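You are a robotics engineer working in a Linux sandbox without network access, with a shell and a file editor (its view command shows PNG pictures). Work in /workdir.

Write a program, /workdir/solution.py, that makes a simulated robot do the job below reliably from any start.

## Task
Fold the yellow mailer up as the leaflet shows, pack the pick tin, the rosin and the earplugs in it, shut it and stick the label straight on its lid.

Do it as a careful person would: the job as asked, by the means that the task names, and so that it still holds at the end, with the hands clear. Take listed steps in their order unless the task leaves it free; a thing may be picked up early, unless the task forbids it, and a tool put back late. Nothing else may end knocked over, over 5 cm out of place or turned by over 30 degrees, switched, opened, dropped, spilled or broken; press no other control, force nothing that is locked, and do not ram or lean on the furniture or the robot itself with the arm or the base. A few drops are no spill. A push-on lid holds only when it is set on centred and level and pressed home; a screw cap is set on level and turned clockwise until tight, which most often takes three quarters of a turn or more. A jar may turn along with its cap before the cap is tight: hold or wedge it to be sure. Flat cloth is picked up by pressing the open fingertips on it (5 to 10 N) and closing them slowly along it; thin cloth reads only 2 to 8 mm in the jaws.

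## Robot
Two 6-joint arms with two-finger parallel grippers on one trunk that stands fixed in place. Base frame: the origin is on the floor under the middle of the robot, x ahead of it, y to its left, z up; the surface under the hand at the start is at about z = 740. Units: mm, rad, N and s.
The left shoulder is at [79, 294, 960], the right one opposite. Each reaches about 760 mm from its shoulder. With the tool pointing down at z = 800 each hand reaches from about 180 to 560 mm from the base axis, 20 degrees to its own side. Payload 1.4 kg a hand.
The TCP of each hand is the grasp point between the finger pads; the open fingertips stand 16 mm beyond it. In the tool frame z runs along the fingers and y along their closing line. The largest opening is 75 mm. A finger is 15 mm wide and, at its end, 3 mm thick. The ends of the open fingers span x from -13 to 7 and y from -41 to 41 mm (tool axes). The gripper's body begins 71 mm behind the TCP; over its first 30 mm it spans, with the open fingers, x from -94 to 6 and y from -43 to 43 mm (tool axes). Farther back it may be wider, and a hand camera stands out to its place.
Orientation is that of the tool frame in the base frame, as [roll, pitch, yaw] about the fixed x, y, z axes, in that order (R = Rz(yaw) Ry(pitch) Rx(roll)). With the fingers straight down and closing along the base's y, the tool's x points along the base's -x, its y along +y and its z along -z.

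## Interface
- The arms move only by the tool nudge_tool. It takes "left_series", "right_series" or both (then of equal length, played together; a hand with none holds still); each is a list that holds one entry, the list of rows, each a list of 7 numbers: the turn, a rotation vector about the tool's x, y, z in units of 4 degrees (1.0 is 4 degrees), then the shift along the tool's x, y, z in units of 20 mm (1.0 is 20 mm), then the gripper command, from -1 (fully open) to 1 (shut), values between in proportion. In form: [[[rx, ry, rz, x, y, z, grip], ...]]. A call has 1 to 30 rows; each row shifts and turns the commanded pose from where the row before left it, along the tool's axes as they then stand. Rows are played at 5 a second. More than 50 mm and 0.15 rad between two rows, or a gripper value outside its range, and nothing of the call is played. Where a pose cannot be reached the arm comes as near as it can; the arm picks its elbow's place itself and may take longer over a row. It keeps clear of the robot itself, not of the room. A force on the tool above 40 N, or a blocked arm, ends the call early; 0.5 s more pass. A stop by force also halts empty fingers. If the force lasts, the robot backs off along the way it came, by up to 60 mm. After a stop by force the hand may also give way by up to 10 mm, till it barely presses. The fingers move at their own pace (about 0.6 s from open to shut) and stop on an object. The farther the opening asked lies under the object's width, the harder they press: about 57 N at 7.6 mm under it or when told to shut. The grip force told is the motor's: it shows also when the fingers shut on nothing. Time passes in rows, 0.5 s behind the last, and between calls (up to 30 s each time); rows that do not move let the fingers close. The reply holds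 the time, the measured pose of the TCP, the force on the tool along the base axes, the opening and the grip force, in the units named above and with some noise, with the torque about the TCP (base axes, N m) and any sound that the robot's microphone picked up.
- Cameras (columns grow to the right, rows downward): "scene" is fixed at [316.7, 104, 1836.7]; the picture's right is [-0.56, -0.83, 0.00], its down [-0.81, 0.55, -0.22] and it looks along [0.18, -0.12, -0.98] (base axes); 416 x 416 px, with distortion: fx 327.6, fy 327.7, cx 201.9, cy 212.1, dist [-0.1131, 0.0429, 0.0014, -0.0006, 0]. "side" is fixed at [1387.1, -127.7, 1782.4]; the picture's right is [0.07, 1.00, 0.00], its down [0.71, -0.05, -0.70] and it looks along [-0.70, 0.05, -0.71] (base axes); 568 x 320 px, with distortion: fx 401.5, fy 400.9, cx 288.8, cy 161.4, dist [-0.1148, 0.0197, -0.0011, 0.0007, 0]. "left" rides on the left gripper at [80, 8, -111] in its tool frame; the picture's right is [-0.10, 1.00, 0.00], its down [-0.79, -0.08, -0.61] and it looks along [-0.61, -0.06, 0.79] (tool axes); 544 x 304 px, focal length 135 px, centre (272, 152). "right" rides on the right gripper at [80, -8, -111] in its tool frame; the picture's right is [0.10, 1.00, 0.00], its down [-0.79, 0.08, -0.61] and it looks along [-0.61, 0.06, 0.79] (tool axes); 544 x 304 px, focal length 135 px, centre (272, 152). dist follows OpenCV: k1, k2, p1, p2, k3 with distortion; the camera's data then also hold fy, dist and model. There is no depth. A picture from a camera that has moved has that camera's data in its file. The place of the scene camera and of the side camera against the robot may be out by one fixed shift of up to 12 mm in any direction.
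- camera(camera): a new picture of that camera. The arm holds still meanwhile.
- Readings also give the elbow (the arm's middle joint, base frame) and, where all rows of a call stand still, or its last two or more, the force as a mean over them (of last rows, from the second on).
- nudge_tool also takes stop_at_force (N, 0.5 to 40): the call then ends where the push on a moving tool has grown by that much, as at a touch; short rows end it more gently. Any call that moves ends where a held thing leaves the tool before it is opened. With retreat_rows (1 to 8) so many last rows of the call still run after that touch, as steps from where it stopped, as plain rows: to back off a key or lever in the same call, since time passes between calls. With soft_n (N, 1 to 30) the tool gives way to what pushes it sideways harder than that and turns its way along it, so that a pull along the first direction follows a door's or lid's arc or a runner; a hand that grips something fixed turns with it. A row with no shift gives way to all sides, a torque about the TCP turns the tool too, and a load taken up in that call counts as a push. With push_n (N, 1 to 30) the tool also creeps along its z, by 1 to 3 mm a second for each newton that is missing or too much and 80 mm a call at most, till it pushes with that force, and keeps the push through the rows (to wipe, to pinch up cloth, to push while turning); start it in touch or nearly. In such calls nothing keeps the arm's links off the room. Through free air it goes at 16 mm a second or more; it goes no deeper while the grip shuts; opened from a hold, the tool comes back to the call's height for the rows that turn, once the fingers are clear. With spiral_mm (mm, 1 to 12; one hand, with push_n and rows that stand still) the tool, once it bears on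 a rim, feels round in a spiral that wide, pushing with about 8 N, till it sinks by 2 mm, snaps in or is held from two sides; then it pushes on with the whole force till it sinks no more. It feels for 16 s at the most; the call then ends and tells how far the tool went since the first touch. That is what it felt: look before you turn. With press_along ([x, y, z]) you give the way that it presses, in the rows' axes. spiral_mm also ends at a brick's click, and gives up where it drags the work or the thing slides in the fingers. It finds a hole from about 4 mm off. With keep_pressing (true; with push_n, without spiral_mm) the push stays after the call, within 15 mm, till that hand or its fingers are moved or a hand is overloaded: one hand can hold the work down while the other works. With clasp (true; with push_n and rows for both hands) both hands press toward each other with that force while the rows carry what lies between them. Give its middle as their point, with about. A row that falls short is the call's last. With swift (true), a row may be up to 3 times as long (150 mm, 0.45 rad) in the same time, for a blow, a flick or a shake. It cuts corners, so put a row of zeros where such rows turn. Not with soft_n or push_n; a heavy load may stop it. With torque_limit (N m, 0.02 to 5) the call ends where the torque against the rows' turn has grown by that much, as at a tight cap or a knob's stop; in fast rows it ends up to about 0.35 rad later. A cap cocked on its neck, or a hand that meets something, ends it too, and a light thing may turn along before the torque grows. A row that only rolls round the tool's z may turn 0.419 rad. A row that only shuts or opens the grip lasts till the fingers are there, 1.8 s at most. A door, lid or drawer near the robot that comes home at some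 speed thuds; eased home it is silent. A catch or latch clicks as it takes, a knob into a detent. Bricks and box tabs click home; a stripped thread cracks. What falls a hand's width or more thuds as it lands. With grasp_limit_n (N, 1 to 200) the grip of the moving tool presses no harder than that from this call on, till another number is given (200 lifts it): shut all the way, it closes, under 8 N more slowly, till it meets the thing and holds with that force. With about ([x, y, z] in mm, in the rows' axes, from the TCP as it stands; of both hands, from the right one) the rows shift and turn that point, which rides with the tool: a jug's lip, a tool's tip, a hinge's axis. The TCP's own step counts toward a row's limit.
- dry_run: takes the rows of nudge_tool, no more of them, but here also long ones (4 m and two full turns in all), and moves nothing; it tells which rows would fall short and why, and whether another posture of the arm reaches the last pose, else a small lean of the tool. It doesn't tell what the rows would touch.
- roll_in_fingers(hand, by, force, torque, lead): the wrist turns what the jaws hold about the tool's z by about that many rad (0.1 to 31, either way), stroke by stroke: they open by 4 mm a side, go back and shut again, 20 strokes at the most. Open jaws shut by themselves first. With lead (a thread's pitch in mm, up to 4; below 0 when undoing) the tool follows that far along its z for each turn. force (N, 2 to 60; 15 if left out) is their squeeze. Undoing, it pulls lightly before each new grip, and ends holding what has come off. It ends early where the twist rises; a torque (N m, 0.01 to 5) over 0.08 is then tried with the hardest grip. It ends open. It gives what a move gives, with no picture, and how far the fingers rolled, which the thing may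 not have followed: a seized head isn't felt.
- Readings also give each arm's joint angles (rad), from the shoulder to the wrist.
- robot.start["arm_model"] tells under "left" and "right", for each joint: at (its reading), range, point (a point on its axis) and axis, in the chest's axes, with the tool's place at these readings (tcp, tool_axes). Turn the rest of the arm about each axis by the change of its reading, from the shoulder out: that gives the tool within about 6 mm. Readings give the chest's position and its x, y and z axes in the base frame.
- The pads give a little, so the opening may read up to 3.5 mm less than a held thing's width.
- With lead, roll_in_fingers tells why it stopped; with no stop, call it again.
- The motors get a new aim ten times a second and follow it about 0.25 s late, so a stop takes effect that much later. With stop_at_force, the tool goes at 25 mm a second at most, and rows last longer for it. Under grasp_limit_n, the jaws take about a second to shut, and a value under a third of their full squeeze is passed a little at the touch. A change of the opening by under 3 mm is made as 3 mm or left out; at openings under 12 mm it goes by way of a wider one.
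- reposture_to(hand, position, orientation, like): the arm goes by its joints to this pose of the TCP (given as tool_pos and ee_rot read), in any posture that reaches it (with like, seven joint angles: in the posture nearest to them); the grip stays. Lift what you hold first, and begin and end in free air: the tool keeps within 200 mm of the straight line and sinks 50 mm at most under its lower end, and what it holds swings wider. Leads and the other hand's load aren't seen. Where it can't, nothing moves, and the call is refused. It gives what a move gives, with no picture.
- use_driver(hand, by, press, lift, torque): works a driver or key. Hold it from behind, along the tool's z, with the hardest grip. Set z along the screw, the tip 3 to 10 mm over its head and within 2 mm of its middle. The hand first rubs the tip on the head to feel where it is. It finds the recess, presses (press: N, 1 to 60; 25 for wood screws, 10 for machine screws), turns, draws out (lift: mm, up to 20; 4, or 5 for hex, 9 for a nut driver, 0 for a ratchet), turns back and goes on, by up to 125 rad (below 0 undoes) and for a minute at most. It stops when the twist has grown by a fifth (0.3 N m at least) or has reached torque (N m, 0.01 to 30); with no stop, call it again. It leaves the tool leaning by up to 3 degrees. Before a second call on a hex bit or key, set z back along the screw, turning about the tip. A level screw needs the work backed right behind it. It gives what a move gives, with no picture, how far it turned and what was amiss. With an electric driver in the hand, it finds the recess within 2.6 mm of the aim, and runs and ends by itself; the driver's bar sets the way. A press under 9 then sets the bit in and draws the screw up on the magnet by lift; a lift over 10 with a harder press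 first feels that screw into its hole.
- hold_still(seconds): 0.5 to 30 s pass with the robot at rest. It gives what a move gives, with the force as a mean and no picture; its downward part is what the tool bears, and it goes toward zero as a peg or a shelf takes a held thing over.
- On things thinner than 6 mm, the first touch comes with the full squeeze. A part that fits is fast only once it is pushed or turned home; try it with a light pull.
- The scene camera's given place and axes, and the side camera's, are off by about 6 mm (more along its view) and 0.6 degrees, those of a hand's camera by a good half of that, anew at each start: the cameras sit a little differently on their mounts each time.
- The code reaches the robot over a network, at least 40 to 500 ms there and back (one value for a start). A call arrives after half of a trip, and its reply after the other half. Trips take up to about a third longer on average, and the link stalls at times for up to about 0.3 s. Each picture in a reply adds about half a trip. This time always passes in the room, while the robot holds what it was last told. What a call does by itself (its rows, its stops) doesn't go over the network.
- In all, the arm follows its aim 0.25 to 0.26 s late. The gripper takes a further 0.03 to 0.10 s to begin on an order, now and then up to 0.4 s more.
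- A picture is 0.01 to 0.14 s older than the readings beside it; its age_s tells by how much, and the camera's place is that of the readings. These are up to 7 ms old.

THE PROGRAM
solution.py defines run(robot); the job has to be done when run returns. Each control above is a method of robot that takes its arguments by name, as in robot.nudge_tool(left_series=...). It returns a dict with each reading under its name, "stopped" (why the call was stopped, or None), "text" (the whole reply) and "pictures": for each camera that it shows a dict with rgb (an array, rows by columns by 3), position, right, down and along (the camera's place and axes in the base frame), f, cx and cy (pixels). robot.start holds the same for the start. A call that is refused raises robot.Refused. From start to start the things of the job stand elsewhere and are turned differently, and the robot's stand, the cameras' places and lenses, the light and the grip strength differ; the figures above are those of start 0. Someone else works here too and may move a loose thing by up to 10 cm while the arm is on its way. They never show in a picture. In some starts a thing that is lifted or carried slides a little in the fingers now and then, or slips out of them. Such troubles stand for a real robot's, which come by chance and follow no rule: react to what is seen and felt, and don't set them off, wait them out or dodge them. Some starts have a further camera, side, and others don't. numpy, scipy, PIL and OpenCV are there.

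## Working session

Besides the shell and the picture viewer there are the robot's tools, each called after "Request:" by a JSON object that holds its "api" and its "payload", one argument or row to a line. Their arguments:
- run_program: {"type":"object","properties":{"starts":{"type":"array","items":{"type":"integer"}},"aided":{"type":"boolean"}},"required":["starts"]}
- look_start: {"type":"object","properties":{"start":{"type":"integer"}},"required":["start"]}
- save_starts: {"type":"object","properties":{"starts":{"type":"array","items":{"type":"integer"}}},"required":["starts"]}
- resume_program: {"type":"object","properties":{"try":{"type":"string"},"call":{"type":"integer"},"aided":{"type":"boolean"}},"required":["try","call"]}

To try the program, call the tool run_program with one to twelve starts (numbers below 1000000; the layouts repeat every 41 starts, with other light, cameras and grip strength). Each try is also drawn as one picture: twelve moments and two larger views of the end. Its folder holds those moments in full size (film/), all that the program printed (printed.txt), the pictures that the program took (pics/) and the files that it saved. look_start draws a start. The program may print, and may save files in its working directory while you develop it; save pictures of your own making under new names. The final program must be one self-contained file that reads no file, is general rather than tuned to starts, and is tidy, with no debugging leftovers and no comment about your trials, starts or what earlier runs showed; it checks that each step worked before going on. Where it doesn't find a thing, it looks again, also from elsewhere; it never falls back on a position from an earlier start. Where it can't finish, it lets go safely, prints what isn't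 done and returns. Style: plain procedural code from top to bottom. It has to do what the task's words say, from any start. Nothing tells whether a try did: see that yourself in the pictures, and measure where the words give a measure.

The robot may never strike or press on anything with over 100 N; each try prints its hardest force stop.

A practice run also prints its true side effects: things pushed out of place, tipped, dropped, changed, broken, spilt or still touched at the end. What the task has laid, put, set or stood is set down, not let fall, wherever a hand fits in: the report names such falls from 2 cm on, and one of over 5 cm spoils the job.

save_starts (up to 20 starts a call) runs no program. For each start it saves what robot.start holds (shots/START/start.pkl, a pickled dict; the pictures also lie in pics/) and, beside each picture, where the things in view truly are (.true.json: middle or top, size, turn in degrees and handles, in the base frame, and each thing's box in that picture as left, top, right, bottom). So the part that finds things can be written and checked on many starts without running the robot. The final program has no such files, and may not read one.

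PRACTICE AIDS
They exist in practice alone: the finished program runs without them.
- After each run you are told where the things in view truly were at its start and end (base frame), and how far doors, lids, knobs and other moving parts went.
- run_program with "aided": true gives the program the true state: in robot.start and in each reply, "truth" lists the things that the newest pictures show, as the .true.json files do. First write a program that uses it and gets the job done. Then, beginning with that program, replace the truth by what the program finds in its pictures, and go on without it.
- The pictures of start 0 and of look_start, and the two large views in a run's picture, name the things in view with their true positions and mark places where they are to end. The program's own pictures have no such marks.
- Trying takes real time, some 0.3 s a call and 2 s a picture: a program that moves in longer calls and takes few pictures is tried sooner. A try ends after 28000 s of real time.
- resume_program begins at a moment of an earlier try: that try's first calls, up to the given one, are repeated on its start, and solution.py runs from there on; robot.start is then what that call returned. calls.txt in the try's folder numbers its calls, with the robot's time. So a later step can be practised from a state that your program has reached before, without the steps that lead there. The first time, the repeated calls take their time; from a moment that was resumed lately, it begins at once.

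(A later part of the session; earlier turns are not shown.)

Request:
{"api": "run_program", "payload": {
  "starts": [20,21,23,24,25,27,28,31,32,34,35,37],
  "aided": true
}}

```text
start 20: the program ran to its end; ended at 1546 s after 825 calls; force stops 0; side effects: none; picture: runs/090_start20/film.png
truly, at the start (base frame, mm): yellow mailer middle [363.0, 9.0, 741.0], turned -124.0 degrees; pick tin middle [259.0, 351.0, 748.0], turned -101.0 degrees; yellow mailer inside top [367.0, 7.0, 743.0], turned -124.0 degrees; rosin middle [498.0, 370.0, 748.0], turned -112.0 degrees; earplugs middle [363.0, 283.0, 748.0], turned -104.0 degrees; label middle [341.0, -376.0, 815.0], turned -74.0 degrees; label feeder middle [377.0, -366.0, 777.0], turned -74.0 degrees; yellow mailer left front ear middle [356.0, 167.0, 741.0], turned to -0.0 degrees (shut 90.0, open 0.0); yellow mailer left wall top middle [465.0, 159.0, 741.0], turned to 0.0 degrees (shut 90.0, open 0.0); yellow mailer left inner wall middle [487.0, 192.0, 741.0], turned to 0.0 degrees (shut 90.0, open 0.0); yellow mailer left outer wall middle [442.0, 126.0, 741.0], turned to -0.0 degrees (shut 90.0, open 0.0); yellow mailer front wall middle [284.0, 63.0, 741.0], turned to 0.0 degrees (shut 90.0, open 0.0); yellow mailer right inner wall middle [240.0, -174.0, 741.0], turned to 0.0 degrees (shut 90.0, open 0.0); yellow mailer right lid wing middle [454.0, -196.0, 741.0], turned to 0.0 degrees (shut 90.0, open 0.0); yellow mailer right wall top middle [262.0, -141.0, 741.0], turned to 0.0 degrees (shut 90.0, open 0.0); yellow mailer right back ear middle [371.0, -149.0, 741.0], turned to 0.0 degrees (shut 90.0, open 0.0)
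truly, at the end (base frame, mm): yellow mailer middle [378.0, -26.0, 741.0], turned -69.0 degrees; pick tin middle [388.0, -54.0, 751.0], turned -160.0 degrees; yellow mailer inside top [382.0, -25.0, 743.0], turned -69.0 degrees; rosin middle [364.0, 4.0, 751.0], turned -158.0 degrees; earplugs middle [387.0, -46.0, 768.0], turned -161.0 degrees; label middle [390.0, -46.0, 815.0], turned -69.0 degrees; yellow mailer left wall top middle [342.0, 67.0, 816.0], turned to 85.5 degrees (shut 90.0, open 0.0); yellow mailer right wall top middle [415.0, -120.0, 816.0], turned to 84.2 degrees (shut 90.0, open 0.0); yellow mailer left back ear middle [372.0, 78.0, 777.0], turned to 89.5 degrees (shut 90.0, open 0.0); yellow mailer right front ear middle [384.0, -132.0, 777.0], turned to 89.5 degrees (shut 90.0, open 0.0); yellow mailer left outer wall middle [341.0, 70.0, 779.0], turned to 89.6 degrees (shut 90.0, open 0.0); yellow mailer left lid wing middle [346.0, 60.0, 786.0], turned to 89.2 degrees (shut 90.0, open 0.0); label feeder middle [377.0, -366.0, 777.0], turned -74.0 degrees; yellow mailer left inner wall middle [343.0, 63.0, 780.0], turned to 93.9 degrees (shut 90.0, open 0.0); yellow mailer right outer wall middle [416.0, -123.0, 779.0], turned to 89.7 degrees (shut 90.0, open 0.0); yellow mailer right lid wing middle [413.0, -112.0, 786.0], turned to 89.2 degrees (shut 90.0, open 0.0)
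truly, parts that move: yellow mailer left front ear turns from 90 (shut) to 0 (open) degrees: -0 at the start, -1.2 to 148.5 on the way, 89.5 at the end; yellow mailer left wall top turns from 90 (shut) to 0 (open) degrees: 0 at the start, -2.7 to 88.2 on the way, 85.5 at the end; yellow mailer left inner wall turns from 90 (shut) to 0 (open) degrees: 0 at the start, 0 to 127.5 on the way, 93.9 at the end; yellow mailer left outer wall turns from 90 (shut) to 0 (open) degrees: -0 at the start, -0 to 92.3 on the way, 89.6 at the end; yellow mailer front wall turns from 90 (shut) to 0 (open) degrees: 0 at the start, 0 to 141.6 on the way, 89.4 at the end; yellow mailer right inner wall turns from 90 (shut) to 0 (open) degrees: 0 at the start, -0.1 to 138.2 on the way, 95.2 at the end; yellow mailer right lid wing turns from 90 (shut) to 0 (open) degrees: 0 at the start, 0 to 148 on the way, 89.2 at the end; yellow mailer right wall top turns from 90 (shut) to 0 (open) degrees: 0 at the start, -2.8 to 85.3 on the way, 84.2 at the end
straightening the front wall: a pose was out of reach
straightening the front wall: a pose was out of reach

start 21: the program ran to its end; ended at 1545 s after 830 calls; force stops 0; side effects: none; picture: runs/090_start21/film.png
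truly, at the start (base frame, mm): yellow mailer middle [444.0, -87.0, 741.0], turned -115.0 degrees; pick tin middle [351.0, 246.0, 748.0], turned -75.0 degrees; yellow mailer inside top [447.0, -89.0, 743.0], turned -115.0 degrees; rosin middle [576.0, 243.0, 748.0], turned -173.0 degrees; earplugs middle [465.0, 221.0, 748.0], turned -82.0 degrees; label middle [427.0, -486.0, 815.0], turned -101.0 degrees; yellow mailer right outer wall middle [385.0, -214.0, 741.0], turned to -0.0 degrees (shut 90.0, open 0.0); yellow mailer right front ear middle [305.0, -162.0, 741.0], turned to -0.0 degrees (shut 90.0, open 0.0); yellow mailer right wall top middle [368.0, -251.0, 741.0], turned to 0.0 degrees (shut 90.0, open 0.0); yellow mailer right inner wall middle [351.0, -287.0, 741.0], turned to 0.0 degrees (shut 90.0, open 0.0); yellow mailer right back ear middle [476.0, -242.0, 741.0], turned to 0.0 degrees (shut 90.0, open 0.0); yellow mailer front wall middle [357.0, -47.0, 741.0], turned to 0.0 degrees (shut 90.0, open 0.0); yellow mailer back wall middle [531.0, -127.0, 741.0], turned to -0.0 degrees (shut 90.0, open 0.0); yellow mailer right lid wing middle [566.0, -276.0, 741.0], turned to 0.0 degrees (shut 90.0, open 0.0); yellow mailer left front ear middle [411.0, 68.0, 741.0], turned to -0.0 degrees (shut 90.0, open 0.0); yellow mailer lid middle [617.0, -167.0, 741.0], turned to -0.0 degrees (shut 90.0, open 0.0)
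truly, at the end (base frame, mm): yellow mailer middle [388.0, -29.0, 741.0], turned -69.0 degrees; pick tin middle [405.0, -50.0, 751.0], turned 19.0 degrees; yellow mailer inside top [392.0, -28.0, 743.0], turned -69.0 degrees; rosin middle [388.0, 11.0, 751.0], turned -160.0 degrees; label middle [401.0, -53.0, 815.0], turned -69.0 degrees; yellow mailer right wall top middle [424.0, -123.0, 815.0], turned to 92.8 degrees (shut 90.0, open 0.0); yellow mailer left wall top middle [352.0, 64.0, 816.0], turned to 83.7 degrees (shut 90.0, open 0.0); yellow mailer right front ear middle [393.0, -134.0, 777.0], turned to 89.5 degrees (shut 90.0, open 0.0); yellow mailer left back ear middle [382.0, 76.0, 777.0], turned to 89.5 degrees (shut 90.0, open 0.0); yellow mailer right outer wall middle [425.0, -126.0, 779.0], turned to 89.6 degrees (shut 90.0, open 0.0); yellow mailer right lid wing middle [422.0, -113.0, 786.0], turned to 92.7 degrees (shut 90.0, open 0.0); yellow mailer right inner wall middle [422.0, -119.0, 779.0], turned to 86.6 degrees (shut 90.0, open 0.0); yellow mailer left outer wall middle [351.0, 68.0, 779.0], turned to 89.7 degrees (shut 90.0, open 0.0); yellow mailer left lid wing middle [357.0, 58.0, 786.0], turned to 89.2 degrees (shut 90.0, open 0.0); yellow mailer left inner wall middle [354.0, 61.0, 780.0], turned to 95.7 degrees (shut 90.0, open 0.0); yellow mailer right back ear middle [453.0, -111.0, 777.0], turned to 89.5 degrees (shut 90.0, open 0.0)
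truly, parts that move: yellow mailer right outer wall turns from 90 (shut) to 0 (open) degrees: -0 at the start, -0.9 to 90.4 on the way, 89.6 at the end; yellow mailer right front ear turns from 90 (shut) to 0 (open) degrees: -0 at the start, -22.3 to 146.9 on the way, 89.5 at the end; yellow mailer right wall top turns from 90 (shut) to 0 (open) degrees: 0 at the start, -2.6 to 93 on the way, 92.8 at the end; yellow mailer right inner wall turns from 90 (shut) to 0 (open) degrees: 0 at the start, 0 to 140.8 on the way, 86.6 at the end; yellow mailer right back ear turns from 90 (shut) to 0 (open) degrees: 0 at the start, -1.1 to 155.2 on the way, 89.5 at the end; yellow mailer front wall turns from 90 (shut) to 0 (open) degrees: 0 at the start, 0 to 141.4 on the way, 89.3 at the end; yellow mailer back wall turns from 90 (shut) to 0 (open) degrees: -0 at the start, -0.1 to 141.8 on the way, 91 at the end; yellow mailer right lid wing turns from 90 (shut) to 0 (open) degrees: 0 at the start, 0 to 156.4 on the way, 92.7 at the end
raising the back wall: a pose was out of reach

start 23: the program ran to its end; ended at 1506 s after 716 calls; force stops 0; side effects: none; picture: runs/090_start23/film.png
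truly, at the start (base frame, mm): yellow mailer middle [445.0, -24.0, 741.0], turned -86.0 degrees; pick tin middle [335.0, 290.0, 748.0], turned -108.0 degrees; yellow mailer inside top [449.0, -24.0, 743.0], turned -86.0 degrees; rosin middle [523.0, 324.0, 748.0], turned -167.0 degrees; earplugs middle [422.0, 288.0, 748.0], turned -84.0 degrees; label middle [390.0, -451.0, 815.0], turned -91.0 degrees; yellow mailer front wall middle [350.0, -31.0, 741.0], turned to 0.0 degrees (shut 90.0, open 0.0); yellow mailer right front ear middle [360.0, -157.0, 741.0], turned to -0.0 degrees (shut 90.0, open 0.0); yellow mailer left front ear middle [342.0, 95.0, 741.0], turned to -0.0 degrees (shut 90.0, open 0.0); yellow mailer left inner wall middle [429.0, 196.0, 741.0], turned to 0.0 degrees (shut 90.0, open 0.0); yellow mailer left wall top middle [432.0, 156.0, 741.0], turned to 0.0 degrees (shut 90.0, open 0.0); yellow mailer right outer wall middle [456.0, -164.0, 741.0], turned to -0.0 degrees (shut 90.0, open 0.0); yellow mailer left outer wall middle [435.0, 116.0, 741.0], turned to -0.0 degrees (shut 90.0, open 0.0); yellow mailer right wall top middle [458.0, -204.0, 741.0], turned to 0.0 degrees (shut 90.0, open 0.0); yellow mailer right inner wall middle [461.0, -244.0, 741.0], turned to 0.0 degrees (shut 90.0, open 0.0); yellow mailer back wall middle [541.0, -17.0, 741.0], turned to -0.0 degrees (shut 90.0, open 0.0)
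truly, at the end (base frame, mm): yellow mailer middle [374.0, -31.0, 741.0], turned -70.0 degrees; pick tin middle [384.0, -59.0, 751.0], turned -162.0 degrees; yellow mailer inside top [378.0, -30.0, 743.0], turned -70.0 degrees; rosin middle [371.0, 3.0, 751.0], turned -162.0 degrees; earplugs middle [394.0, -45.0, 768.0], turned 19.0 degrees; label middle [379.0, -52.0, 815.0], turned -71.0 degrees; yellow mailer left wall top middle [340.0, 63.0, 816.0], turned to 81.0 degrees (shut 90.0, open 0.0); yellow mailer right wall top middle [407.0, -126.0, 816.0], turned to 86.5 degrees (shut 90.0, open 0.0); yellow mailer right front ear middle [376.0, -137.0, 777.0], turned to 89.5 degrees (shut 90.0, open 0.0); yellow mailer left back ear middle [370.0, 74.0, 777.0], turned to 89.5 degrees (shut 90.0, open 0.0); yellow mailer left outer wall middle [339.0, 66.0, 779.0], turned to 89.7 degrees (shut 90.0, open 0.0); yellow mailer right outer wall middle [408.0, -129.0, 779.0], turned to 89.6 degrees (shut 90.0, open 0.0); yellow mailer left lid wing middle [344.0, 56.0, 786.0], turned to 89.2 degrees (shut 90.0, open 0.0); yellow mailer right lid wing middle [406.0, -118.0, 786.0], turned to 89.2 degrees (shut 90.0, open 0.0); yellow mailer left inner wall middle [341.0, 60.0, 780.0], turned to 98.4 degrees (shut 90.0, open 0.0); yellow mailer right inner wall middle [406.0, -122.0, 779.0], turned to 93.0 degrees (shut 90.0, open 0.0)
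truly, parts that move: yellow mailer front wall turns from 90 (shut) to 0 (open) degrees: 0 at the start, 0 to 141.9 on the way, 89.4 at the end; yellow mailer right front ear turns from 90 (shut) to 0 (open) degrees: -0 at the start, -21.9 to 153.5 on the way, 89.5 at the end; yellow mailer left front ear turns from 90 (shut) to 0 (open) degrees: -0 at the start, -1.2 to 150.5 on the way, 89.5 at the end; yellow mailer left inner wall turns from 90 (shut) to 0 (open) degrees: 0 at the start, 0 to 132.6 on the way, 98.4 at the end; yellow mailer left wall top turns from 90 (shut) to 0 (open) degrees: 0 at the start, -2.8 to 81.3 on the way, 81 at the end; yellow mailer right outer wall turns from 90 (shut) to 0 (open) degrees: -0 at the start, -0 to 90.4 on the way, 89.6 at the end; yellow mailer left outer wall turns from 90 (shut) to 0 (open) degrees: -0 at the start, -0 to 90.8 on the way, 89.7 at the end; yellow mailer right wall top turns from 90 (shut) to 0 (open) degrees: 0 at the start, -2.8 to 87.1 on the way, 86.5 at the end

start 24: the program ran to its end; ended at 1696 s after 882 calls; force stops 1, the hardest at 40 N; side effects: none; picture: runs/090_start24/film.png
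truly, at the start (base frame, mm): yellow mailer middle [339.0, 45.0, 741.0], turned -113.0 degrees; pick tin middle [237.0, 294.0, 748.0], turned -113.0 degrees; yellow mailer inside top [343.0, 43.0, 743.0], turned -113.0 degrees; rosin middle [444.0, 402.0, 748.0], turned 95.0 degrees; earplugs middle [330.0, 354.0, 748.0], turned -91.0 degrees; label middle [315.0, -372.0, 815.0], turned -68.0 degrees; yellow mailer front wall middle [251.0, 82.0, 741.0], turned to 0.0 degrees (shut 90.0, open 0.0); yellow mailer right front ear middle [203.0, -35.0, 741.0], turned to -0.0 degrees (shut 90.0, open 0.0); yellow mailer right outer wall middle [285.0, -85.0, 741.0], turned to -0.0 degrees (shut 90.0, open 0.0); yellow mailer right wall top middle [269.0, -122.0, 741.0], turned to 0.0 degrees (shut 90.0, open 0.0); yellow mailer back wall middle [428.0, 8.0, 741.0], turned to -0.0 degrees (shut 90.0, open 0.0); yellow mailer right back ear middle [378.0, -108.0, 741.0], turned to 0.0 degrees (shut 90.0, open 0.0); yellow mailer left front ear middle [301.0, 198.0, 741.0], turned to -0.0 degrees (shut 90.0, open 0.0); yellow mailer right inner wall middle [254.0, -158.0, 741.0], turned to 0.0 degrees (shut 90.0, open 0.0); yellow mailer left wall top middle [409.0, 212.0, 741.0], turned to 0.0 degrees (shut 90.0, open 0.0); yellow mailer left inner wall middle [425.0, 248.0, 741.0], turned to 0.0 degrees (shut 90.0, open 0.0)
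truly, at the end (base frame, mm): yellow mailer middle [383.0, -41.0, 741.0], turned -73.0 degrees; pick tin middle [390.0, -77.0, 751.0], turned -165.0 degrees; yellow mailer inside top [387.0, -40.0, 743.0], turned -73.0 degrees; rosin middle [380.0, -10.0, 751.0], turned 16.0 degrees; label middle [397.0, -62.0, 815.0], turned -74.0 degrees; yellow mailer right wall top middle [412.0, -137.0, 816.0], turned to 80.5 degrees (shut 90.0, open 0.0); yellow mailer left wall top middle [355.0, 55.0, 816.0], turned to 86.7 degrees (shut 90.0, open 0.0); yellow mailer right front ear middle [380.0, -147.0, 777.0], turned to 89.5 degrees (shut 90.0, open 0.0); label feeder middle [350.0, -357.0, 777.0], turned -68.0 degrees; yellow mailer right outer wall middle [413.0, -140.0, 779.0], turned to 89.7 degrees (shut 90.0, open 0.0); yellow mailer left back ear middle [385.0, 64.0, 777.0], turned to 89.5 degrees (shut 90.0, open 0.0); yellow mailer right lid wing middle [411.0, -128.0, 786.0], turned to 91.7 degrees (shut 90.0, open 0.0); yellow mailer right inner wall middle [411.0, -134.0, 780.0], turned to 98.9 degrees (shut 90.0, open 0.0); yellow mailer left outer wall middle [354.0, 58.0, 779.0], turned to 89.6 degrees (shut 90.0, open 0.0); yellow mailer left lid wing middle [359.0, 45.0, 786.0], turned to 94.6 degrees (shut 90.0, open 0.0); yellow mailer left inner wall middle [356.0, 51.0, 779.0], turned to 92.7 degrees (shut 90.0, open 0.0)
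truly, parts that move: yellow mailer front wall turns from 90 (shut) to 0 (open) degrees: 0 at the start, 0 to 143.6 on the way, 89.4 at the end; yellow mailer right front ear turns from 90 (shut) to 0 (open) degrees: -0 at the start, -23.2 to 149.7 on the way, 89.5 at the end; yellow mailer right outer wall turns from 90 (shut) to 0 (open) degrees: -0 at the start, -0 to 90.4 on the way, 89.7 at the end; yellow mailer right wall top turns from 90 (shut) to 0 (open) degrees: 0 at the start, -2.9 to 80.6 on the way, 80.5 at the end; yellow mailer back wall turns from 90 (shut) to 0 (open) degrees: -0 at the start, -0.3 to 140.8 on the way, 90.9 at the end; yellow mailer right back ear turns from 90 (shut) to 0 (open) degrees: 0 at the start, -10 to 144.9 on the way, 89.5 at the end; yellow mailer left front ear turns from 90 (shut) to 0 (open) degrees: -0 at the start, -3.3 to 151.7 on the way, 89.5 at the end; yellow mailer right inner wall turns from 90 (shut) to 0 (open) degrees: 0 at the start, 0 to 138.4 on the way, 98.9 at the end
sticking the label on: a pose was out of reach

start 25: the program ran to its end; ended at 1064 s after 527 calls; force stops 1, the hardest at 40 N; side effects: none; picture: runs/090_start25/film.png
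truly, at the start (base frame, mm): yellow mailer middle [334.0, 12.0, 741.0], turned -72.0 degrees; pick tin middle [254.0, 331.0, 748.0], turned -79.0 degrees; yellow mailer inside top [337.0, 14.0, 743.0], turned -72.0 degrees; rosin middle [505.0, 393.0, 748.0], turned 156.0 degrees; earplugs middle [370.0, 334.0, 748.0], turned -104.0 degrees; label middle [342.0, -406.0, 815.0], turned -87.0 degrees; yellow mailer left inner wall middle [264.0, 222.0, 741.0], turned to 0.0 degrees (shut 90.0, open 0.0); yellow mailer left wall top middle [277.0, 184.0, 741.0], turned to 0.0 degrees (shut 90.0, open 0.0); yellow mailer left outer wall middle [289.0, 146.0, 741.0], turned to -0.0 degrees (shut 90.0, open 0.0); yellow mailer left back ear middle [384.0, 162.0, 741.0], turned to 0.0 degrees (shut 90.0, open 0.0); yellow mailer front wall middle [243.0, -18.0, 741.0], turned to 0.0 degrees (shut 90.0, open 0.0); yellow mailer right front ear middle [284.0, -138.0, 741.0], turned to -0.0 degrees (shut 90.0, open 0.0); yellow mailer right outer wall middle [378.0, -121.0, 741.0], turned to -0.0 degrees (shut 90.0, open 0.0); yellow mailer left front ear middle [204.0, 102.0, 741.0], turned to -0.0 degrees (shut 90.0, open 0.0); yellow mailer left lid wing middle [476.0, 186.0, 741.0], turned to 0.0 degrees (shut 90.0, open 0.0); yellow mailer right wall top middle [391.0, -159.0, 741.0], turned to 0.0 degrees (shut 90.0, open 0.0)
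truly, at the end (base frame, mm): yellow mailer middle [430.0, 2.0, 741.0], turned -98.0 degrees; pick tin middle [307.0, 365.0, 748.0], turned -62.0 degrees; yellow mailer inside top [434.0, 1.0, 743.0], turned -98.0 degrees; rosin middle [523.0, 378.0, 748.0], turned 156.0 degrees; earplugs middle [428.0, 373.0, 748.0], turned -104.0 degrees; label middle [342.0, -406.0, 815.0], turned -87.0 degrees; yellow mailer right lid wing middle [488.0, -128.0, 871.0], turned to -0.0 degrees (shut 90.0, open 0.0); yellow mailer left wall top middle [444.0, 101.0, 817.0], turned to 73.1 degrees (shut 90.0, open 0.0); yellow mailer left lid wing middle [530.0, 107.0, 870.0], turned to -14.4 degrees (shut 90.0, open 0.0); yellow mailer left front ear middle [408.0, 106.0, 780.0], turned to 89.5 degrees (shut 90.0, open 0.0); yellow mailer right inner wall middle [397.0, -216.0, 742.0], turned to -0.1 degrees (shut 90.0, open 0.0); yellow mailer right back ear middle [452.0, -104.0, 780.0], turned to 86.9 degrees (shut 90.0, open 0.0); yellow mailer left outer wall middle [445.0, 104.0, 779.0], turned to 89.8 degrees (shut 90.0, open 0.0); yellow mailer right wall top middle [403.0, -177.0, 742.0], turned to -0.1 degrees (shut 90.0, open 0.0); yellow mailer left inner wall middle [444.0, 97.0, 781.0], turned to 106.1 degrees (shut 90.0, open 0.0); yellow mailer right front ear middle [378.0, -95.0, 780.0], turned to 81.1 degrees (shut 90.0, open 0.0)
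truly, parts that move: yellow mailer left inner wall turns from 90 (shut) to 0 (open) degrees: 0 at the start, 0 to 131.2 on the way, 106.1 at the end; yellow mailer left wall top turns from 90 (shut) to 0 (open) degrees: 0 at the start, -2.2 to 79.2 on the way, 73.1 at the end; yellow mailer left outer wall turns from 90 (shut) to 0 (open) degrees: -0 at the start, -0 to 92.1 on the way, 89.8 at the end; yellow mailer left back ear turns from 90 (shut) to 0 (open) degrees: 0 at the start, -14.1 to 149.1 on the way, 90.1 at the end; yellow mailer front wall turns from 90 (shut) to 0 (open) degrees: 0 at the start, 0 to 139.4 on the way, 83.2 at the end; yellow mailer right front ear turns from 90 (shut) to 0 (open) degrees: -0 at the start, -25.1 to 137.2 on the way, 81.1 at the end; yellow mailer right outer wall turns from 90 (shut) to 0 (open) degrees: -0 at the start, -3.9 to 0.7 on the way, 0.1 at the end; yellow mailer left front ear turns from 90 (shut) to 0 (open) degrees: -0 at the start, -1.2 to 142.8 on the way, 89.5 at the end
folding the left side: the inner wall does not roll in
folding the left side: the inner wall does not roll in
folding the left side: the inner wall does not roll in
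folding the left side: the inner wall does not roll in
folding the left side: the inner wall does not roll in

start 27: the program ran to its end; ended at 1468 s after 813 calls; force stops 0; side effects: none; picture: runs/090_start27/film.png
truly, at the start (base frame, mm): yellow mailer middle [366.0, 29.0, 741.0], turned -123.0 degrees; pick tin middle [256.0, 348.0, 748.0], turned -77.0 degrees; yellow mailer inside top [369.0, 27.0, 743.0], turned -123.0 degrees; rosin middle [508.0, 395.0, 748.0], turned 146.0 degrees; earplugs middle [356.0, 322.0, 748.0], turned -69.0 degrees; label middle [378.0, -368.0, 815.0], turned -75.0 degrees; yellow mailer right outer wall middle [289.0, -88.0, 741.0], turned to -0.0 degrees (shut 90.0, open 0.0); yellow mailer right wall top middle [267.0, -122.0, 741.0], turned to 0.0 degrees (shut 90.0, open 0.0); yellow mailer right front ear middle [218.0, -24.0, 741.0], turned to -0.0 degrees (shut 90.0, open 0.0); yellow mailer right inner wall middle [245.0, -155.0, 741.0], turned to 0.0 degrees (shut 90.0, open 0.0); yellow mailer left front ear middle [356.0, 187.0, 741.0], turned to -0.0 degrees (shut 90.0, open 0.0); yellow mailer right back ear middle [376.0, -128.0, 741.0], turned to 0.0 degrees (shut 90.0, open 0.0); yellow mailer front wall middle [286.0, 82.0, 741.0], turned to 0.0 degrees (shut 90.0, open 0.0); yellow mailer back wall middle [446.0, -23.0, 741.0], turned to -0.0 degrees (shut 90.0, open 0.0); yellow mailer left outer wall middle [443.0, 147.0, 741.0], turned to -0.0 degrees (shut 90.0, open 0.0); yellow mailer left wall top middle [465.0, 181.0, 741.0], turned to 0.0 degrees (shut 90.0, open 0.0)
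truly, at the end (base frame, mm): yellow mailer middle [384.0, -10.0, 741.0], turned -67.0 degrees; pick tin middle [405.0, -35.0, 751.0], turned 23.0 degrees; yellow mailer inside top [388.0, -9.0, 743.0], turned -67.0 degrees; rosin middle [375.0, 27.0, 751.0], turned -157.0 degrees; earplugs middle [406.0, -23.0, 768.0], turned 23.0 degrees; label middle [393.0, -33.0, 815.0], turned -67.0 degrees; yellow mailer right wall top middle [423.0, -102.0, 816.0], turned to 89.6 degrees (shut 90.0, open 0.0); yellow mailer left wall top middle [345.0, 82.0, 816.0], turned to 87.4 degrees (shut 90.0, open 0.0); yellow mailer right front ear middle [393.0, -115.0, 777.0], turned to 89.5 degrees (shut 90.0, open 0.0); yellow mailer left back ear middle [375.0, 95.0, 777.0], turned to 89.5 degrees (shut 90.0, open 0.0); yellow mailer right outer wall middle [424.0, -106.0, 779.0], turned to 89.6 degrees (shut 90.0, open 0.0); yellow mailer right lid wing middle [421.0, -94.0, 786.0], turned to 91.6 degrees (shut 90.0, open 0.0); yellow mailer left outer wall middle [344.0, 85.0, 779.0], turned to 89.6 degrees (shut 90.0, open 0.0); yellow mailer left lid wing middle [350.0, 76.0, 786.0], turned to 89.5 degrees (shut 90.0, open 0.0); yellow mailer right inner wall middle [421.0, -99.0, 779.0], turned to 89.8 degrees (shut 90.0, open 0.0); yellow mailer left inner wall middle [347.0, 79.0, 779.0], turned to 92.0 degrees (shut 90.0, open 0.0)
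truly, parts that move: yellow mailer right outer wall turns from 90 (shut) to 0 (open) degrees: -0 at the start, -0 to 90.4 on the way, 89.6 at the end; yellow mailer right wall top turns from 90 (shut) to 0 (open) degrees: 0 at the start, -2.7 to 90.1 on the way, 89.6 at the end; yellow mailer right front ear turns from 90 (shut) to 0 (open) degrees: -0 at the start, -22.6 to 146.2 on the way, 89.5 at the end; yellow mailer right inner wall turns from 90 (shut) to 0 (open) degrees: 0 at the start, 0 to 139.2 on the way, 89.8 at the end; yellow mailer left front ear turns from 90 (shut) to 0 (open) degrees: -0 at the start, -1.2 to 145.7 on the way, 89.5 at the end; yellow mailer right back ear turns from 90 (shut) to 0 (open) degrees: 0 at the start, -10.5 to 150.5 on the way, 89.5 at the end; yellow mailer front wall turns from 90 (shut) to 0 (open) degrees: 0 at the start, 0 to 141.3 on the way, 89.4 at the end; yellow mailer back wall turns from 90 (shut) to 0 (open) degrees: -0 at the start, -0 to 141.1 on the way, 90.9 at the end

start 28: the program ran to its end; ended at 1465 s after 759 calls; force stops 0; side effects: none; picture: runs/090_start28/film.png
truly, at the start (base frame, mm): yellow mailer middle [280.0, -114.0, 741.0], turned -75.0 degrees; pick tin middle [229.0, 240.0, 748.0], turned -109.0 degrees; yellow mailer inside top [284.0, -113.0, 743.0], turned -75.0 degrees; rosin middle [438.0, 288.0, 748.0], turned 136.0 degrees; earplugs middle [322.0, 224.0, 748.0], turned -96.0 degrees; label middle [332.0, -512.0, 815.0], turned -109.0 degrees; yellow mailer right outer wall middle [316.0, -250.0, 741.0], turned to -0.0 degrees (shut 90.0, open 0.0); yellow mailer right back ear middle [404.0, -212.0, 741.0], turned to 0.0 degrees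 (shut 90.0, open 0.0); yellow mailer right wall top middle [326.0, -289.0, 741.0], turned to 0.0 degrees (shut 90.0, open 0.0); yellow mailer back wall middle [373.0, -89.0, 741.0], turned to -0.0 degrees (shut 90.0, open 0.0); yellow mailer right inner wall middle [337.0, -327.0, 741.0], turned to 0.0 degrees (shut 90.0, open 0.0); yellow mailer right front ear middle [221.0, -261.0, 741.0], turned to -0.0 degrees (shut 90.0, open 0.0); yellow mailer left wall top middle [233.0, 61.0, 741.0], turned to 0.0 degrees (shut 90.0, open 0.0); yellow mailer right lid wing middle [494.0, -181.0, 741.0], turned to 0.0 degrees (shut 90.0, open 0.0); yellow mailer left inner wall middle [223.0, 99.0, 741.0], turned to 0.0 degrees (shut 90.0, open 0.0); yellow mailer front wall middle [187.0, -139.0, 741.0], turned to 0.0 degrees (shut 90.0, open 0.0)
truly, at the end (base frame, mm): yellow mailer middle [384.0, -27.0, 741.0], turned -69.0 degrees; pick tin middle [394.0, -51.0, 751.0], turned -159.0 degrees; yellow mailer inside top [387.0, -26.0, 743.0], turned -69.0 degrees; rosin middle [384.0, 12.0, 751.0], turned -161.0 degrees; earplugs middle [399.0, -43.0, 768.0], turned -160.0 degrees; label middle [391.0, -46.0, 815.0], turned -69.0 degrees; yellow mailer right wall top middle [420.0, -120.0, 815.0], turned to 90.9 degrees (shut 90.0, open 0.0); yellow mailer left wall top middle [347.0, 66.0, 816.0], turned to 81.0 degrees (shut 90.0, open 0.0); yellow mailer right front ear middle [390.0, -132.0, 777.0], turned to 89.5 degrees (shut 90.0, open 0.0); yellow mailer left back ear middle [377.0, 78.0, 777.0], turned to 89.5 degrees (shut 90.0, open 0.0); yellow mailer right outer wall middle [422.0, -123.0, 779.0], turned to 89.6 degrees (shut 90.0, open 0.0); yellow mailer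 right lid wing middle [419.0, -112.0, 786.0], turned to 89.2 degrees (shut 90.0, open 0.0); yellow mailer left outer wall middle [346.0, 69.0, 779.0], turned to 89.7 degrees (shut 90.0, open 0.0); yellow mailer left lid wing middle [351.0, 59.0, 786.0], turned to 89.2 degrees (shut 90.0, open 0.0); yellow mailer right inner wall middle [419.0, -117.0, 779.0], turned to 88.5 degrees (shut 90.0, open 0.0); yellow mailer left inner wall middle [348.0, 63.0, 780.0], turned to 98.4 degrees (shut 90.0, open 0.0)
truly, parts that move: yellow mailer right outer wall turns from 90 (shut) to 0 (open) degrees: -0 at the start, -3.5 to 90.4 on the way, 89.6 at the end; yellow mailer right back ear turns from 90 (shut) to 0 (open) degrees: 0 at the start, -11.9 to 149.6 on the way, 89.5 at the end; yellow mailer right wall top turns from 90 (shut) to 0 (open) degrees: 0 at the start, -2.7 to 91.9 on the way, 90.9 at the end; yellow mailer back wall turns from 90 (shut) to 0 (open) degrees: -0 at the start, -0 to 141.8 on the way, 91 at the end; yellow mailer right inner wall turns from 90 (shut) to 0 (open) degrees: 0 at the start, -0.2 to 138 on the way, 88.5 at the end; yellow mailer right front ear turns from 90 (shut) to 0 (open) degrees: -0 at the start, -24.1 to 149.5 on the way, 89.5 at the end; yellow mailer left wall top turns from 90 (shut) to 0 (open) degrees: 0 at the start, -2.7 to 81.3 on the way, 81 at the end; yellow mailer right lid wing turns from 90 (shut) to 0 (open) degrees: 0 at the start, 0 to 149.7 on the way, 89.2 at the end

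start 31: the program ran to its end; ended at 1609 s after 800 calls; force stops 0; side effects: none; picture: runs/090_start31/film.png
truly, at the start (base frame, mm): yellow mailer middle [329.0, -120.0, 741.0], turned -82.0 degrees; pick tin middle [275.0, 208.0, 748.0], turned -70.0 degrees; yellow mailer inside top [333.0, -119.0, 743.0], turned -82.0 degrees; rosin middle [511.0, 293.0, 748.0], turned 64.0 degrees; earplugs middle [383.0, 241.0, 748.0], turned -108.0 degrees; label middle [386.0, -479.0, 815.0], turned -55.0 degrees; yellow mailer left inner wall middle [297.0, 98.0, 741.0], turned to 0.0 degrees (shut 90.0, open 0.0); yellow mailer left wall top middle [302.0, 59.0, 741.0], turned to 0.0 degrees (shut 90.0, open 0.0); yellow mailer left outer wall middle [308.0, 19.0, 741.0], turned to -0.0 degrees (shut 90.0, open 0.0); yellow mailer left back ear middle [404.0, 19.0, 741.0], turned to 0.0 degrees (shut 90.0, open 0.0); yellow mailer front wall middle [234.0, -134.0, 741.0], turned to 0.0 degrees (shut 90.0, open 0.0); yellow mailer right front ear middle [254.0, -259.0, 741.0], turned to -0.0 degrees (shut 90.0, open 0.0); yellow mailer right outer wall middle [349.0, -259.0, 741.0], turned to -0.0 degrees (shut 90.0, open 0.0); yellow mailer left front ear middle [217.0, -9.0, 741.0], turned to -0.0 degrees (shut 90.0, open 0.0); yellow mailer right wall top middle [355.0, -299.0, 741.0], turned to 0.0 degrees (shut 90.0, open 0.0); yellow mailer back wall middle [424.0, -106.0, 741.0], turned to -0.0 degrees (shut 90.0, open 0.0)
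truly, at the end (base frame, mm): yellow mailer middle [390.0, -33.0, 741.0], turned -68.0 degrees; pick tin middle [378.0, -24.0, 751.0], turned 21.0 degrees; yellow mailer inside top [394.0, -32.0, 743.0], turned -68.0 degrees; rosin middle [386.0, 28.0, 760.0], turned 21.0 degrees; earplugs middle [404.0, -65.0, 760.0], turned -160.0 degrees; label middle [399.0, -51.0, 823.0], turned -68.0 degrees; yellow mailer right wall top middle [428.0, -126.0, 815.0], turned to 93.5 degrees (shut 90.0, open 0.0); yellow mailer left wall top middle [352.0, 60.0, 816.0], turned to 87.5 degrees (shut 90.0, open 0.0); yellow mailer right front ear middle [398.0, -138.0, 777.0], turned to 89.5 degrees (shut 90.0, open 0.0); yellow mailer left back ear middle [381.0, 72.0, 777.0], turned to 89.5 degrees (shut 90.0, open 0.0); yellow mailer right lid wing middle [424.0, -119.0, 794.0], turned to 89.1 degrees (shut 90.0, open 0.0); yellow mailer left lid wing middle [354.0, 51.0, 794.0], turned to 91.1 degrees (shut 90.0, open 0.0); yellow mailer right outer wall middle [429.0, -129.0, 779.0], turned to 89.6 degrees (shut 90.0, open 0.0); yellow mailer left outer wall middle [350.0, 63.0, 779.0], turned to 89.6 degrees (shut 90.0, open 0.0); yellow mailer right inner wall middle [427.0, -122.0, 779.0], turned to 86.0 degrees (shut 90.0, open 0.0); yellow mailer left inner wall middle [353.0, 56.0, 779.0], turned to 91.9 degrees (shut 90.0, open 0.0)
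truly, parts that move: yellow mailer left inner wall turns from 90 (shut) to 0 (open) degrees: 0 at the start, 0 to 133.2 on the way, 91.9 at the end; yellow mailer left wall top turns from 90 (shut) to 0 (open) degrees: 0 at the start, -2.7 to 88.7 on the way, 87.5 at the end; yellow mailer left outer wall turns from 90 (shut) to 0 (open) degrees: -0 at the start, -0 to 90.9 on the way, 89.6 at the end; yellow mailer left back ear turns from 90 (shut) to 0 (open) degrees: 0 at the start, -11.1 to 145.2 on the way, 89.5 at the end; yellow mailer front wall turns from 90 (shut) to 0 (open) degrees: 0 at the start, 0 to 141 on the way, 89.5 at the end; yellow mailer right front ear turns from 90 (shut) to 0 (open) degrees: -0 at the start, -24.1 to 146.9 on the way, 89.5 at the end; yellow mailer right outer wall turns from 90 (shut) to 0 (open) degrees: -0 at the start, -4.8 to 90.4 on the way, 89.6 at the end; yellow mailer left front ear turns from 90 (shut) to 0 (open) degrees: -0 at the start, -1.2 to 143.9 on the way, 89.5 at the end
packing the pick tin: the pick tin is not in the fingers

start 32: the program ran to its end; ended at 1414 s after 757 calls; force stops 0; side effects: none; picture: runs/090_start32/film.png
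truly, at the start (base frame, mm): yellow mailer middle [342.0, -82.0, 741.0], turned -62.0 degrees; pick tin middle [216.0, 249.0, 748.0], turned -85.0 degrees; yellow mailer inside top [346.0, -80.0, 743.0], turned -62.0 degrees; rosin middle [444.0, 221.0, 748.0], turned -106.0 degrees; earplugs middle [340.0, 195.0, 748.0], turned -91.0 degrees; label middle [314.0, -480.0, 815.0], turned -79.0 degrees; yellow mailer front wall middle [258.0, -127.0, 741.0], turned to 0.0 degrees (shut 90.0, open 0.0); yellow mailer right front ear middle [318.0, -238.0, 741.0], turned to -0.0 degrees (shut 90.0, open 0.0); yellow mailer left inner wall middle [238.0, 112.0, 741.0], turned to 0.0 degrees (shut 90.0, open 0.0); yellow mailer right outer wall middle [408.0, -206.0, 741.0], turned to -0.0 degrees (shut 90.0, open 0.0); yellow mailer left wall top middle [257.0, 77.0, 741.0], turned to 0.0 degrees (shut 90.0, open 0.0); yellow mailer left back ear middle [366.0, 74.0, 741.0], turned to 0.0 degrees (shut 90.0, open 0.0); yellow mailer left outer wall middle [276.0, 42.0, 741.0], turned to -0.0 degrees (shut 90.0, open 0.0); yellow mailer back wall middle [427.0, -37.0, 741.0], turned to -0.0 degrees (shut 90.0, open 0.0); yellow mailer left front ear middle [199.0, -15.0, 741.0], turned to -0.0 degrees (shut 90.0, open 0.0); yellow mailer right wall top middle [427.0, -242.0, 741.0], turned to 0.0 degrees (shut 90.0, open 0.0)
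truly, at the end (base frame, mm): yellow mailer middle [381.0, -27.0, 741.0], turned -69.0 degrees; pick tin middle [399.0, -52.0, 751.0], turned 20.0 degrees; rosin middle [381.0, 9.0, 751.0], turned -160.0 degrees; earplugs middle [394.0, -46.0, 768.0], turned -159.0 degrees; label middle [389.0, -52.0, 815.0], turned -70.0 degrees; yellow mailer left wall top middle [346.0, 67.0, 816.0], turned to 87.6 degrees (shut 90.0, open 0.0); yellow mailer right wall top middle [417.0, -121.0, 816.0], turned to 87.4 degrees (shut 90.0, open 0.0); yellow mailer left back ear middle [376.0, 78.0, 777.0], turned to 89.5 degrees (shut 90.0, open 0.0); yellow mailer left outer wall middle [345.0, 70.0, 779.0], turned to 89.6 degrees (shut 90.0, open 0.0); yellow mailer left lid wing middle [351.0, 60.0, 786.0], turned to 90.4 degrees (shut 90.0, open 0.0); yellow mailer right outer wall middle [418.0, -124.0, 779.0], turned to 89.6 degrees (shut 90.0, open 0.0); yellow mailer left inner wall middle [347.0, 63.0, 779.0], turned to 91.8 degrees (shut 90.0, open 0.0); yellow mailer right lid wing middle [415.0, -113.0, 786.0], turned to 89.2 degrees (shut 90.0, open 0.0); yellow mailer right inner wall middle [415.0, -117.0, 779.0], turned to 92.1 degrees (shut 90.0, open 0.0); yellow mailer left front ear middle [315.0, 55.0, 777.0], turned to 89.5 degrees (shut 90.0, open 0.0); yellow mailer lid middle [382.0, -27.0, 813.0], turned to 91.3 degrees (shut 90.0, open 0.0)
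truly, parts that move: yellow mailer front wall turns from 90 (shut) to 0 (open) degrees: 0 at the start, 0 to 141.8 on the way, 89.3 at the end; yellow mailer right front ear turns from 90 (shut) to 0 (open) degrees: -0 at the start, -22.3 to 148.5 on the way, 89.5 at the end; yellow mailer left inner wall turns from 90 (shut) to 0 (open) degrees: 0 at the start, 0 to 134 on the way, 91.8 at the end; yellow mailer right outer wall turns from 90 (shut) to 0 (open) degrees: -0 at the start, -1 to 90.4 on the way, 89.6 at the end; yellow mailer left wall top turns from 90 (shut) to 0 (open) degrees: 0 at the start, -2.7 to 88.8 on the way, 87.6 at the end; yellow mailer left back ear turns from 90 (shut) to 0 (open) degrees: 0 at the start, -12.3 to 144.8 on the way, 89.5 at the end; yellow mailer left outer wall turns from 90 (shut) to 0 (open) degrees: -0 at the start, -0 to 91.2 on the way, 89.6 at the end; yellow mailer back wall turns from 90 (shut) to 0 (open) degrees: -0 at the start, -0.1 to 141.9 on the way, 91 at the end
packing the earplugs: the earplugs is not in the fingers

start 34: the program ran to its end; ended at 1651 s after 760 calls; force stops 0; side effects: none; picture: runs/090_start34/film.png
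truly, at the start (base frame, mm): yellow mailer middle [425.0, -89.0, 741.0], turned -63.0 degrees; pick tin middle [311.0, 277.0, 748.0], turned -93.0 degrees; yellow mailer inside top [428.0, -87.0, 743.0], turned -63.0 degrees; rosin middle [557.0, 346.0, 748.0], turned -112.0 degrees; earplugs middle [407.0, 289.0, 748.0], turned -83.0 degrees; label middle [381.0, -390.0, 815.0], turned -69.0 degrees; yellow mailer front wall middle [339.0, -132.0, 741.0], turned to 0.0 degrees (shut 90.0, open 0.0); yellow mailer left front ear middle [284.0, -18.0, 741.0], turned to -0.0 degrees (shut 90.0, open 0.0); yellow mailer right front ear middle [397.0, -245.0, 741.0], turned to -0.0 degrees (shut 90.0, open 0.0); yellow mailer left outer wall middle [362.0, 36.0, 741.0], turned to -0.0 degrees (shut 90.0, open 0.0); yellow mailer right outer wall middle [488.0, -215.0, 741.0], turned to -0.0 degrees (shut 90.0, open 0.0); yellow mailer left wall top middle [344.0, 73.0, 741.0], turned to 0.0 degrees (shut 90.0, open 0.0); yellow mailer back wall middle [511.0, -46.0, 741.0], turned to -0.0 degrees (shut 90.0, open 0.0); yellow mailer right wall top middle [506.0, -251.0, 741.0], turned to 0.0 degrees (shut 90.0, open 0.0); label feeder middle [416.0, -376.0, 777.0], turned -69.0 degrees; yellow mailer left inner wall middle [326.0, 108.0, 741.0], turned to 0.0 degrees (shut 90.0, open 0.0)
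truly, at the end (base frame, mm): yellow mailer middle [382.0, -14.0, 741.0], turned -64.0 degrees; pick tin middle [398.0, -39.0, 751.0], turned -156.0 degrees; yellow mailer inside top [386.0, -12.0, 743.0], turned -64.0 degrees; rosin middle [375.0, 24.0, 751.0], turned -155.0 degrees; earplugs middle [402.0, -24.0, 768.0], turned 24.0 degrees; label middle [392.0, -31.0, 815.0], turned -64.0 degrees; yellow mailer left wall top middle [338.0, 77.0, 816.0], turned to 83.1 degrees (shut 90.0, open 0.0); yellow mailer right wall top middle [426.0, -104.0, 816.0], turned to 88.5 degrees (shut 90.0, open 0.0); yellow mailer right front ear middle [396.0, -118.0, 777.0], turned to 89.5 degrees (shut 90.0, open 0.0); yellow mailer left back ear middle [367.0, 90.0, 777.0], turned to 89.5 degrees (shut 90.0, open 0.0); yellow mailer right outer wall middle [427.0, -107.0, 779.0], turned to 89.6 degrees (shut 90.0, open 0.0); yellow mailer left outer wall middle [337.0, 80.0, 779.0], turned to 89.7 degrees (shut 90.0, open 0.0); yellow mailer left lid wing middle [343.0, 70.0, 786.0], turned to 89.2 degrees (shut 90.0, open 0.0); yellow mailer right lid wing middle [424.0, -96.0, 786.0], turned to 89.2 degrees (shut 90.0, open 0.0); yellow mailer left inner wall middle [340.0, 73.0, 780.0], turned to 96.3 degrees (shut 90.0, open 0.0); yellow mailer right inner wall middle [424.0, -100.0, 779.0], turned to 91.0 degrees (shut 90.0, open 0.0)
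truly, parts that move: yellow mailer front wall turns from 90 (shut) to 0 (open) degrees: 0 at the start, 0 to 142 on the way, 89.3 at the end; yellow mailer left front ear turns from 90 (shut) to 0 (open) degrees: -0 at the start, -1.2 to 147.9 on the way, 89.5 at the end; yellow mailer right front ear turns from 90 (shut) to 0 (open) degrees: -0 at the start, -23.9 to 145.9 on the way, 89.5 at the end; yellow mailer left outer wall turns from 90 (shut) to 0 (open) degrees: -0 at the start, -0 to 92.9 on the way, 89.7 at the end; yellow mailer right outer wall turns from 90 (shut) to 0 (open) degrees: -0 at the start, -0 to 90.4 on the way, 89.6 at the end; yellow mailer left wall top turns from 90 (shut) to 0 (open) degrees: 0 at the start, -2.6 to 83.7 on the way, 83.1 at the end; yellow mailer back wall turns from 90 (shut) to 0 (open) degrees: -0 at the start, -0.1 to 142 on the way, 91 at the end; yellow mailer right wall top turns from 90 (shut) to 0 (open) degrees: 0 at the start, -2.7 to 89.2 on the way, 88.5 at the end

start 35: the program ran to its end; ended at 1663 s after 801 calls; force stops 2, the hardest at 40 N; side effects: none; picture: runs/090_start35/film.png
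truly, at the start (base frame, mm): yellow mailer middle [311.0, -190.0, 741.0], turned -66.0 degrees; pick tin middle [197.0, 212.0, 748.0], turned -103.0 degrees; yellow mailer inside top [314.0, -188.0, 743.0], turned -66.0 degrees; rosin middle [437.0, 150.0, 748.0], turned 160.0 degrees; earplugs middle [334.0, 168.0, 748.0], turned -64.0 degrees; label middle [287.0, -540.0, 815.0], turned -64.0 degrees; yellow mailer left inner wall middle [220.0, 12.0, 741.0], turned to 0.0 degrees (shut 90.0, open 0.0); yellow mailer left wall top middle [236.0, -25.0, 741.0], turned to 0.0 degrees (shut 90.0, open 0.0); yellow mailer left outer wall middle [253.0, -61.0, 741.0], turned to -0.0 degrees (shut 90.0, open 0.0); yellow mailer left back ear middle [345.0, -35.0, 741.0], turned to 0.0 degrees (shut 90.0, open 0.0); yellow mailer front wall middle [223.0, -229.0, 741.0], turned to 0.0 degrees (shut 90.0, open 0.0); yellow mailer left lid wing middle [435.0, -2.0, 741.0], turned to 0.0 degrees (shut 90.0, open 0.0); yellow mailer left front ear middle [172.0, -113.0, 741.0], turned to -0.0 degrees (shut 90.0, open 0.0); yellow mailer back wall middle [398.0, -150.0, 741.0], turned to -0.0 degrees (shut 90.0, open 0.0); yellow mailer right front ear middle [276.0, -344.0, 741.0], turned to -0.0 degrees (shut 90.0, open 0.0); yellow mailer right outer wall middle [368.0, -318.0, 741.0], turned to -0.0 degrees (shut 90.0, open 0.0)
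truly, at the end (base frame, mm): yellow mailer middle [379.0, -28.0, 741.0], turned -69.0 degrees; pick tin middle [399.0, -55.0, 751.0], turned 21.0 degrees; yellow mailer inside top [382.0, -27.0, 743.0], turned -69.0 degrees; rosin middle [379.0, 4.0, 751.0], turned -159.0 degrees; earplugs middle [398.0, -46.0, 768.0], turned 22.0 degrees; label middle [387.0, -50.0, 815.0], turned -69.0 degrees; yellow mailer left wall top middle [343.0, 65.0, 816.0], turned to 82.9 degrees (shut 90.0, open 0.0); yellow mailer right wall top middle [414.0, -122.0, 816.0], turned to 83.6 degrees (shut 90.0, open 0.0); yellow mailer right front ear middle [384.0, -133.0, 777.0], turned to 89.5 degrees (shut 90.0, open 0.0); yellow mailer left back ear middle [373.0, 77.0, 777.0], turned to 89.5 degrees (shut 90.0, open 0.0); yellow mailer right outer wall middle [415.0, -125.0, 779.0], turned to 89.7 degrees (shut 90.0, open 0.0); yellow mailer left outer wall middle [342.0, 69.0, 779.0], turned to 89.7 degrees (shut 90.0, open 0.0); yellow mailer left lid wing middle [347.0, 58.0, 786.0], turned to 90.3 degrees (shut 90.0, open 0.0); yellow mailer right inner wall middle [413.0, -118.0, 780.0], turned to 95.9 degrees (shut 90.0, open 0.0); yellow mailer right lid wing middle [412.0, -112.0, 786.0], turned to 93.6 degrees (shut 90.0, open 0.0); yellow mailer left inner wall middle [344.0, 62.0, 780.0], turned to 96.5 degrees (shut 90.0, open 0.0)
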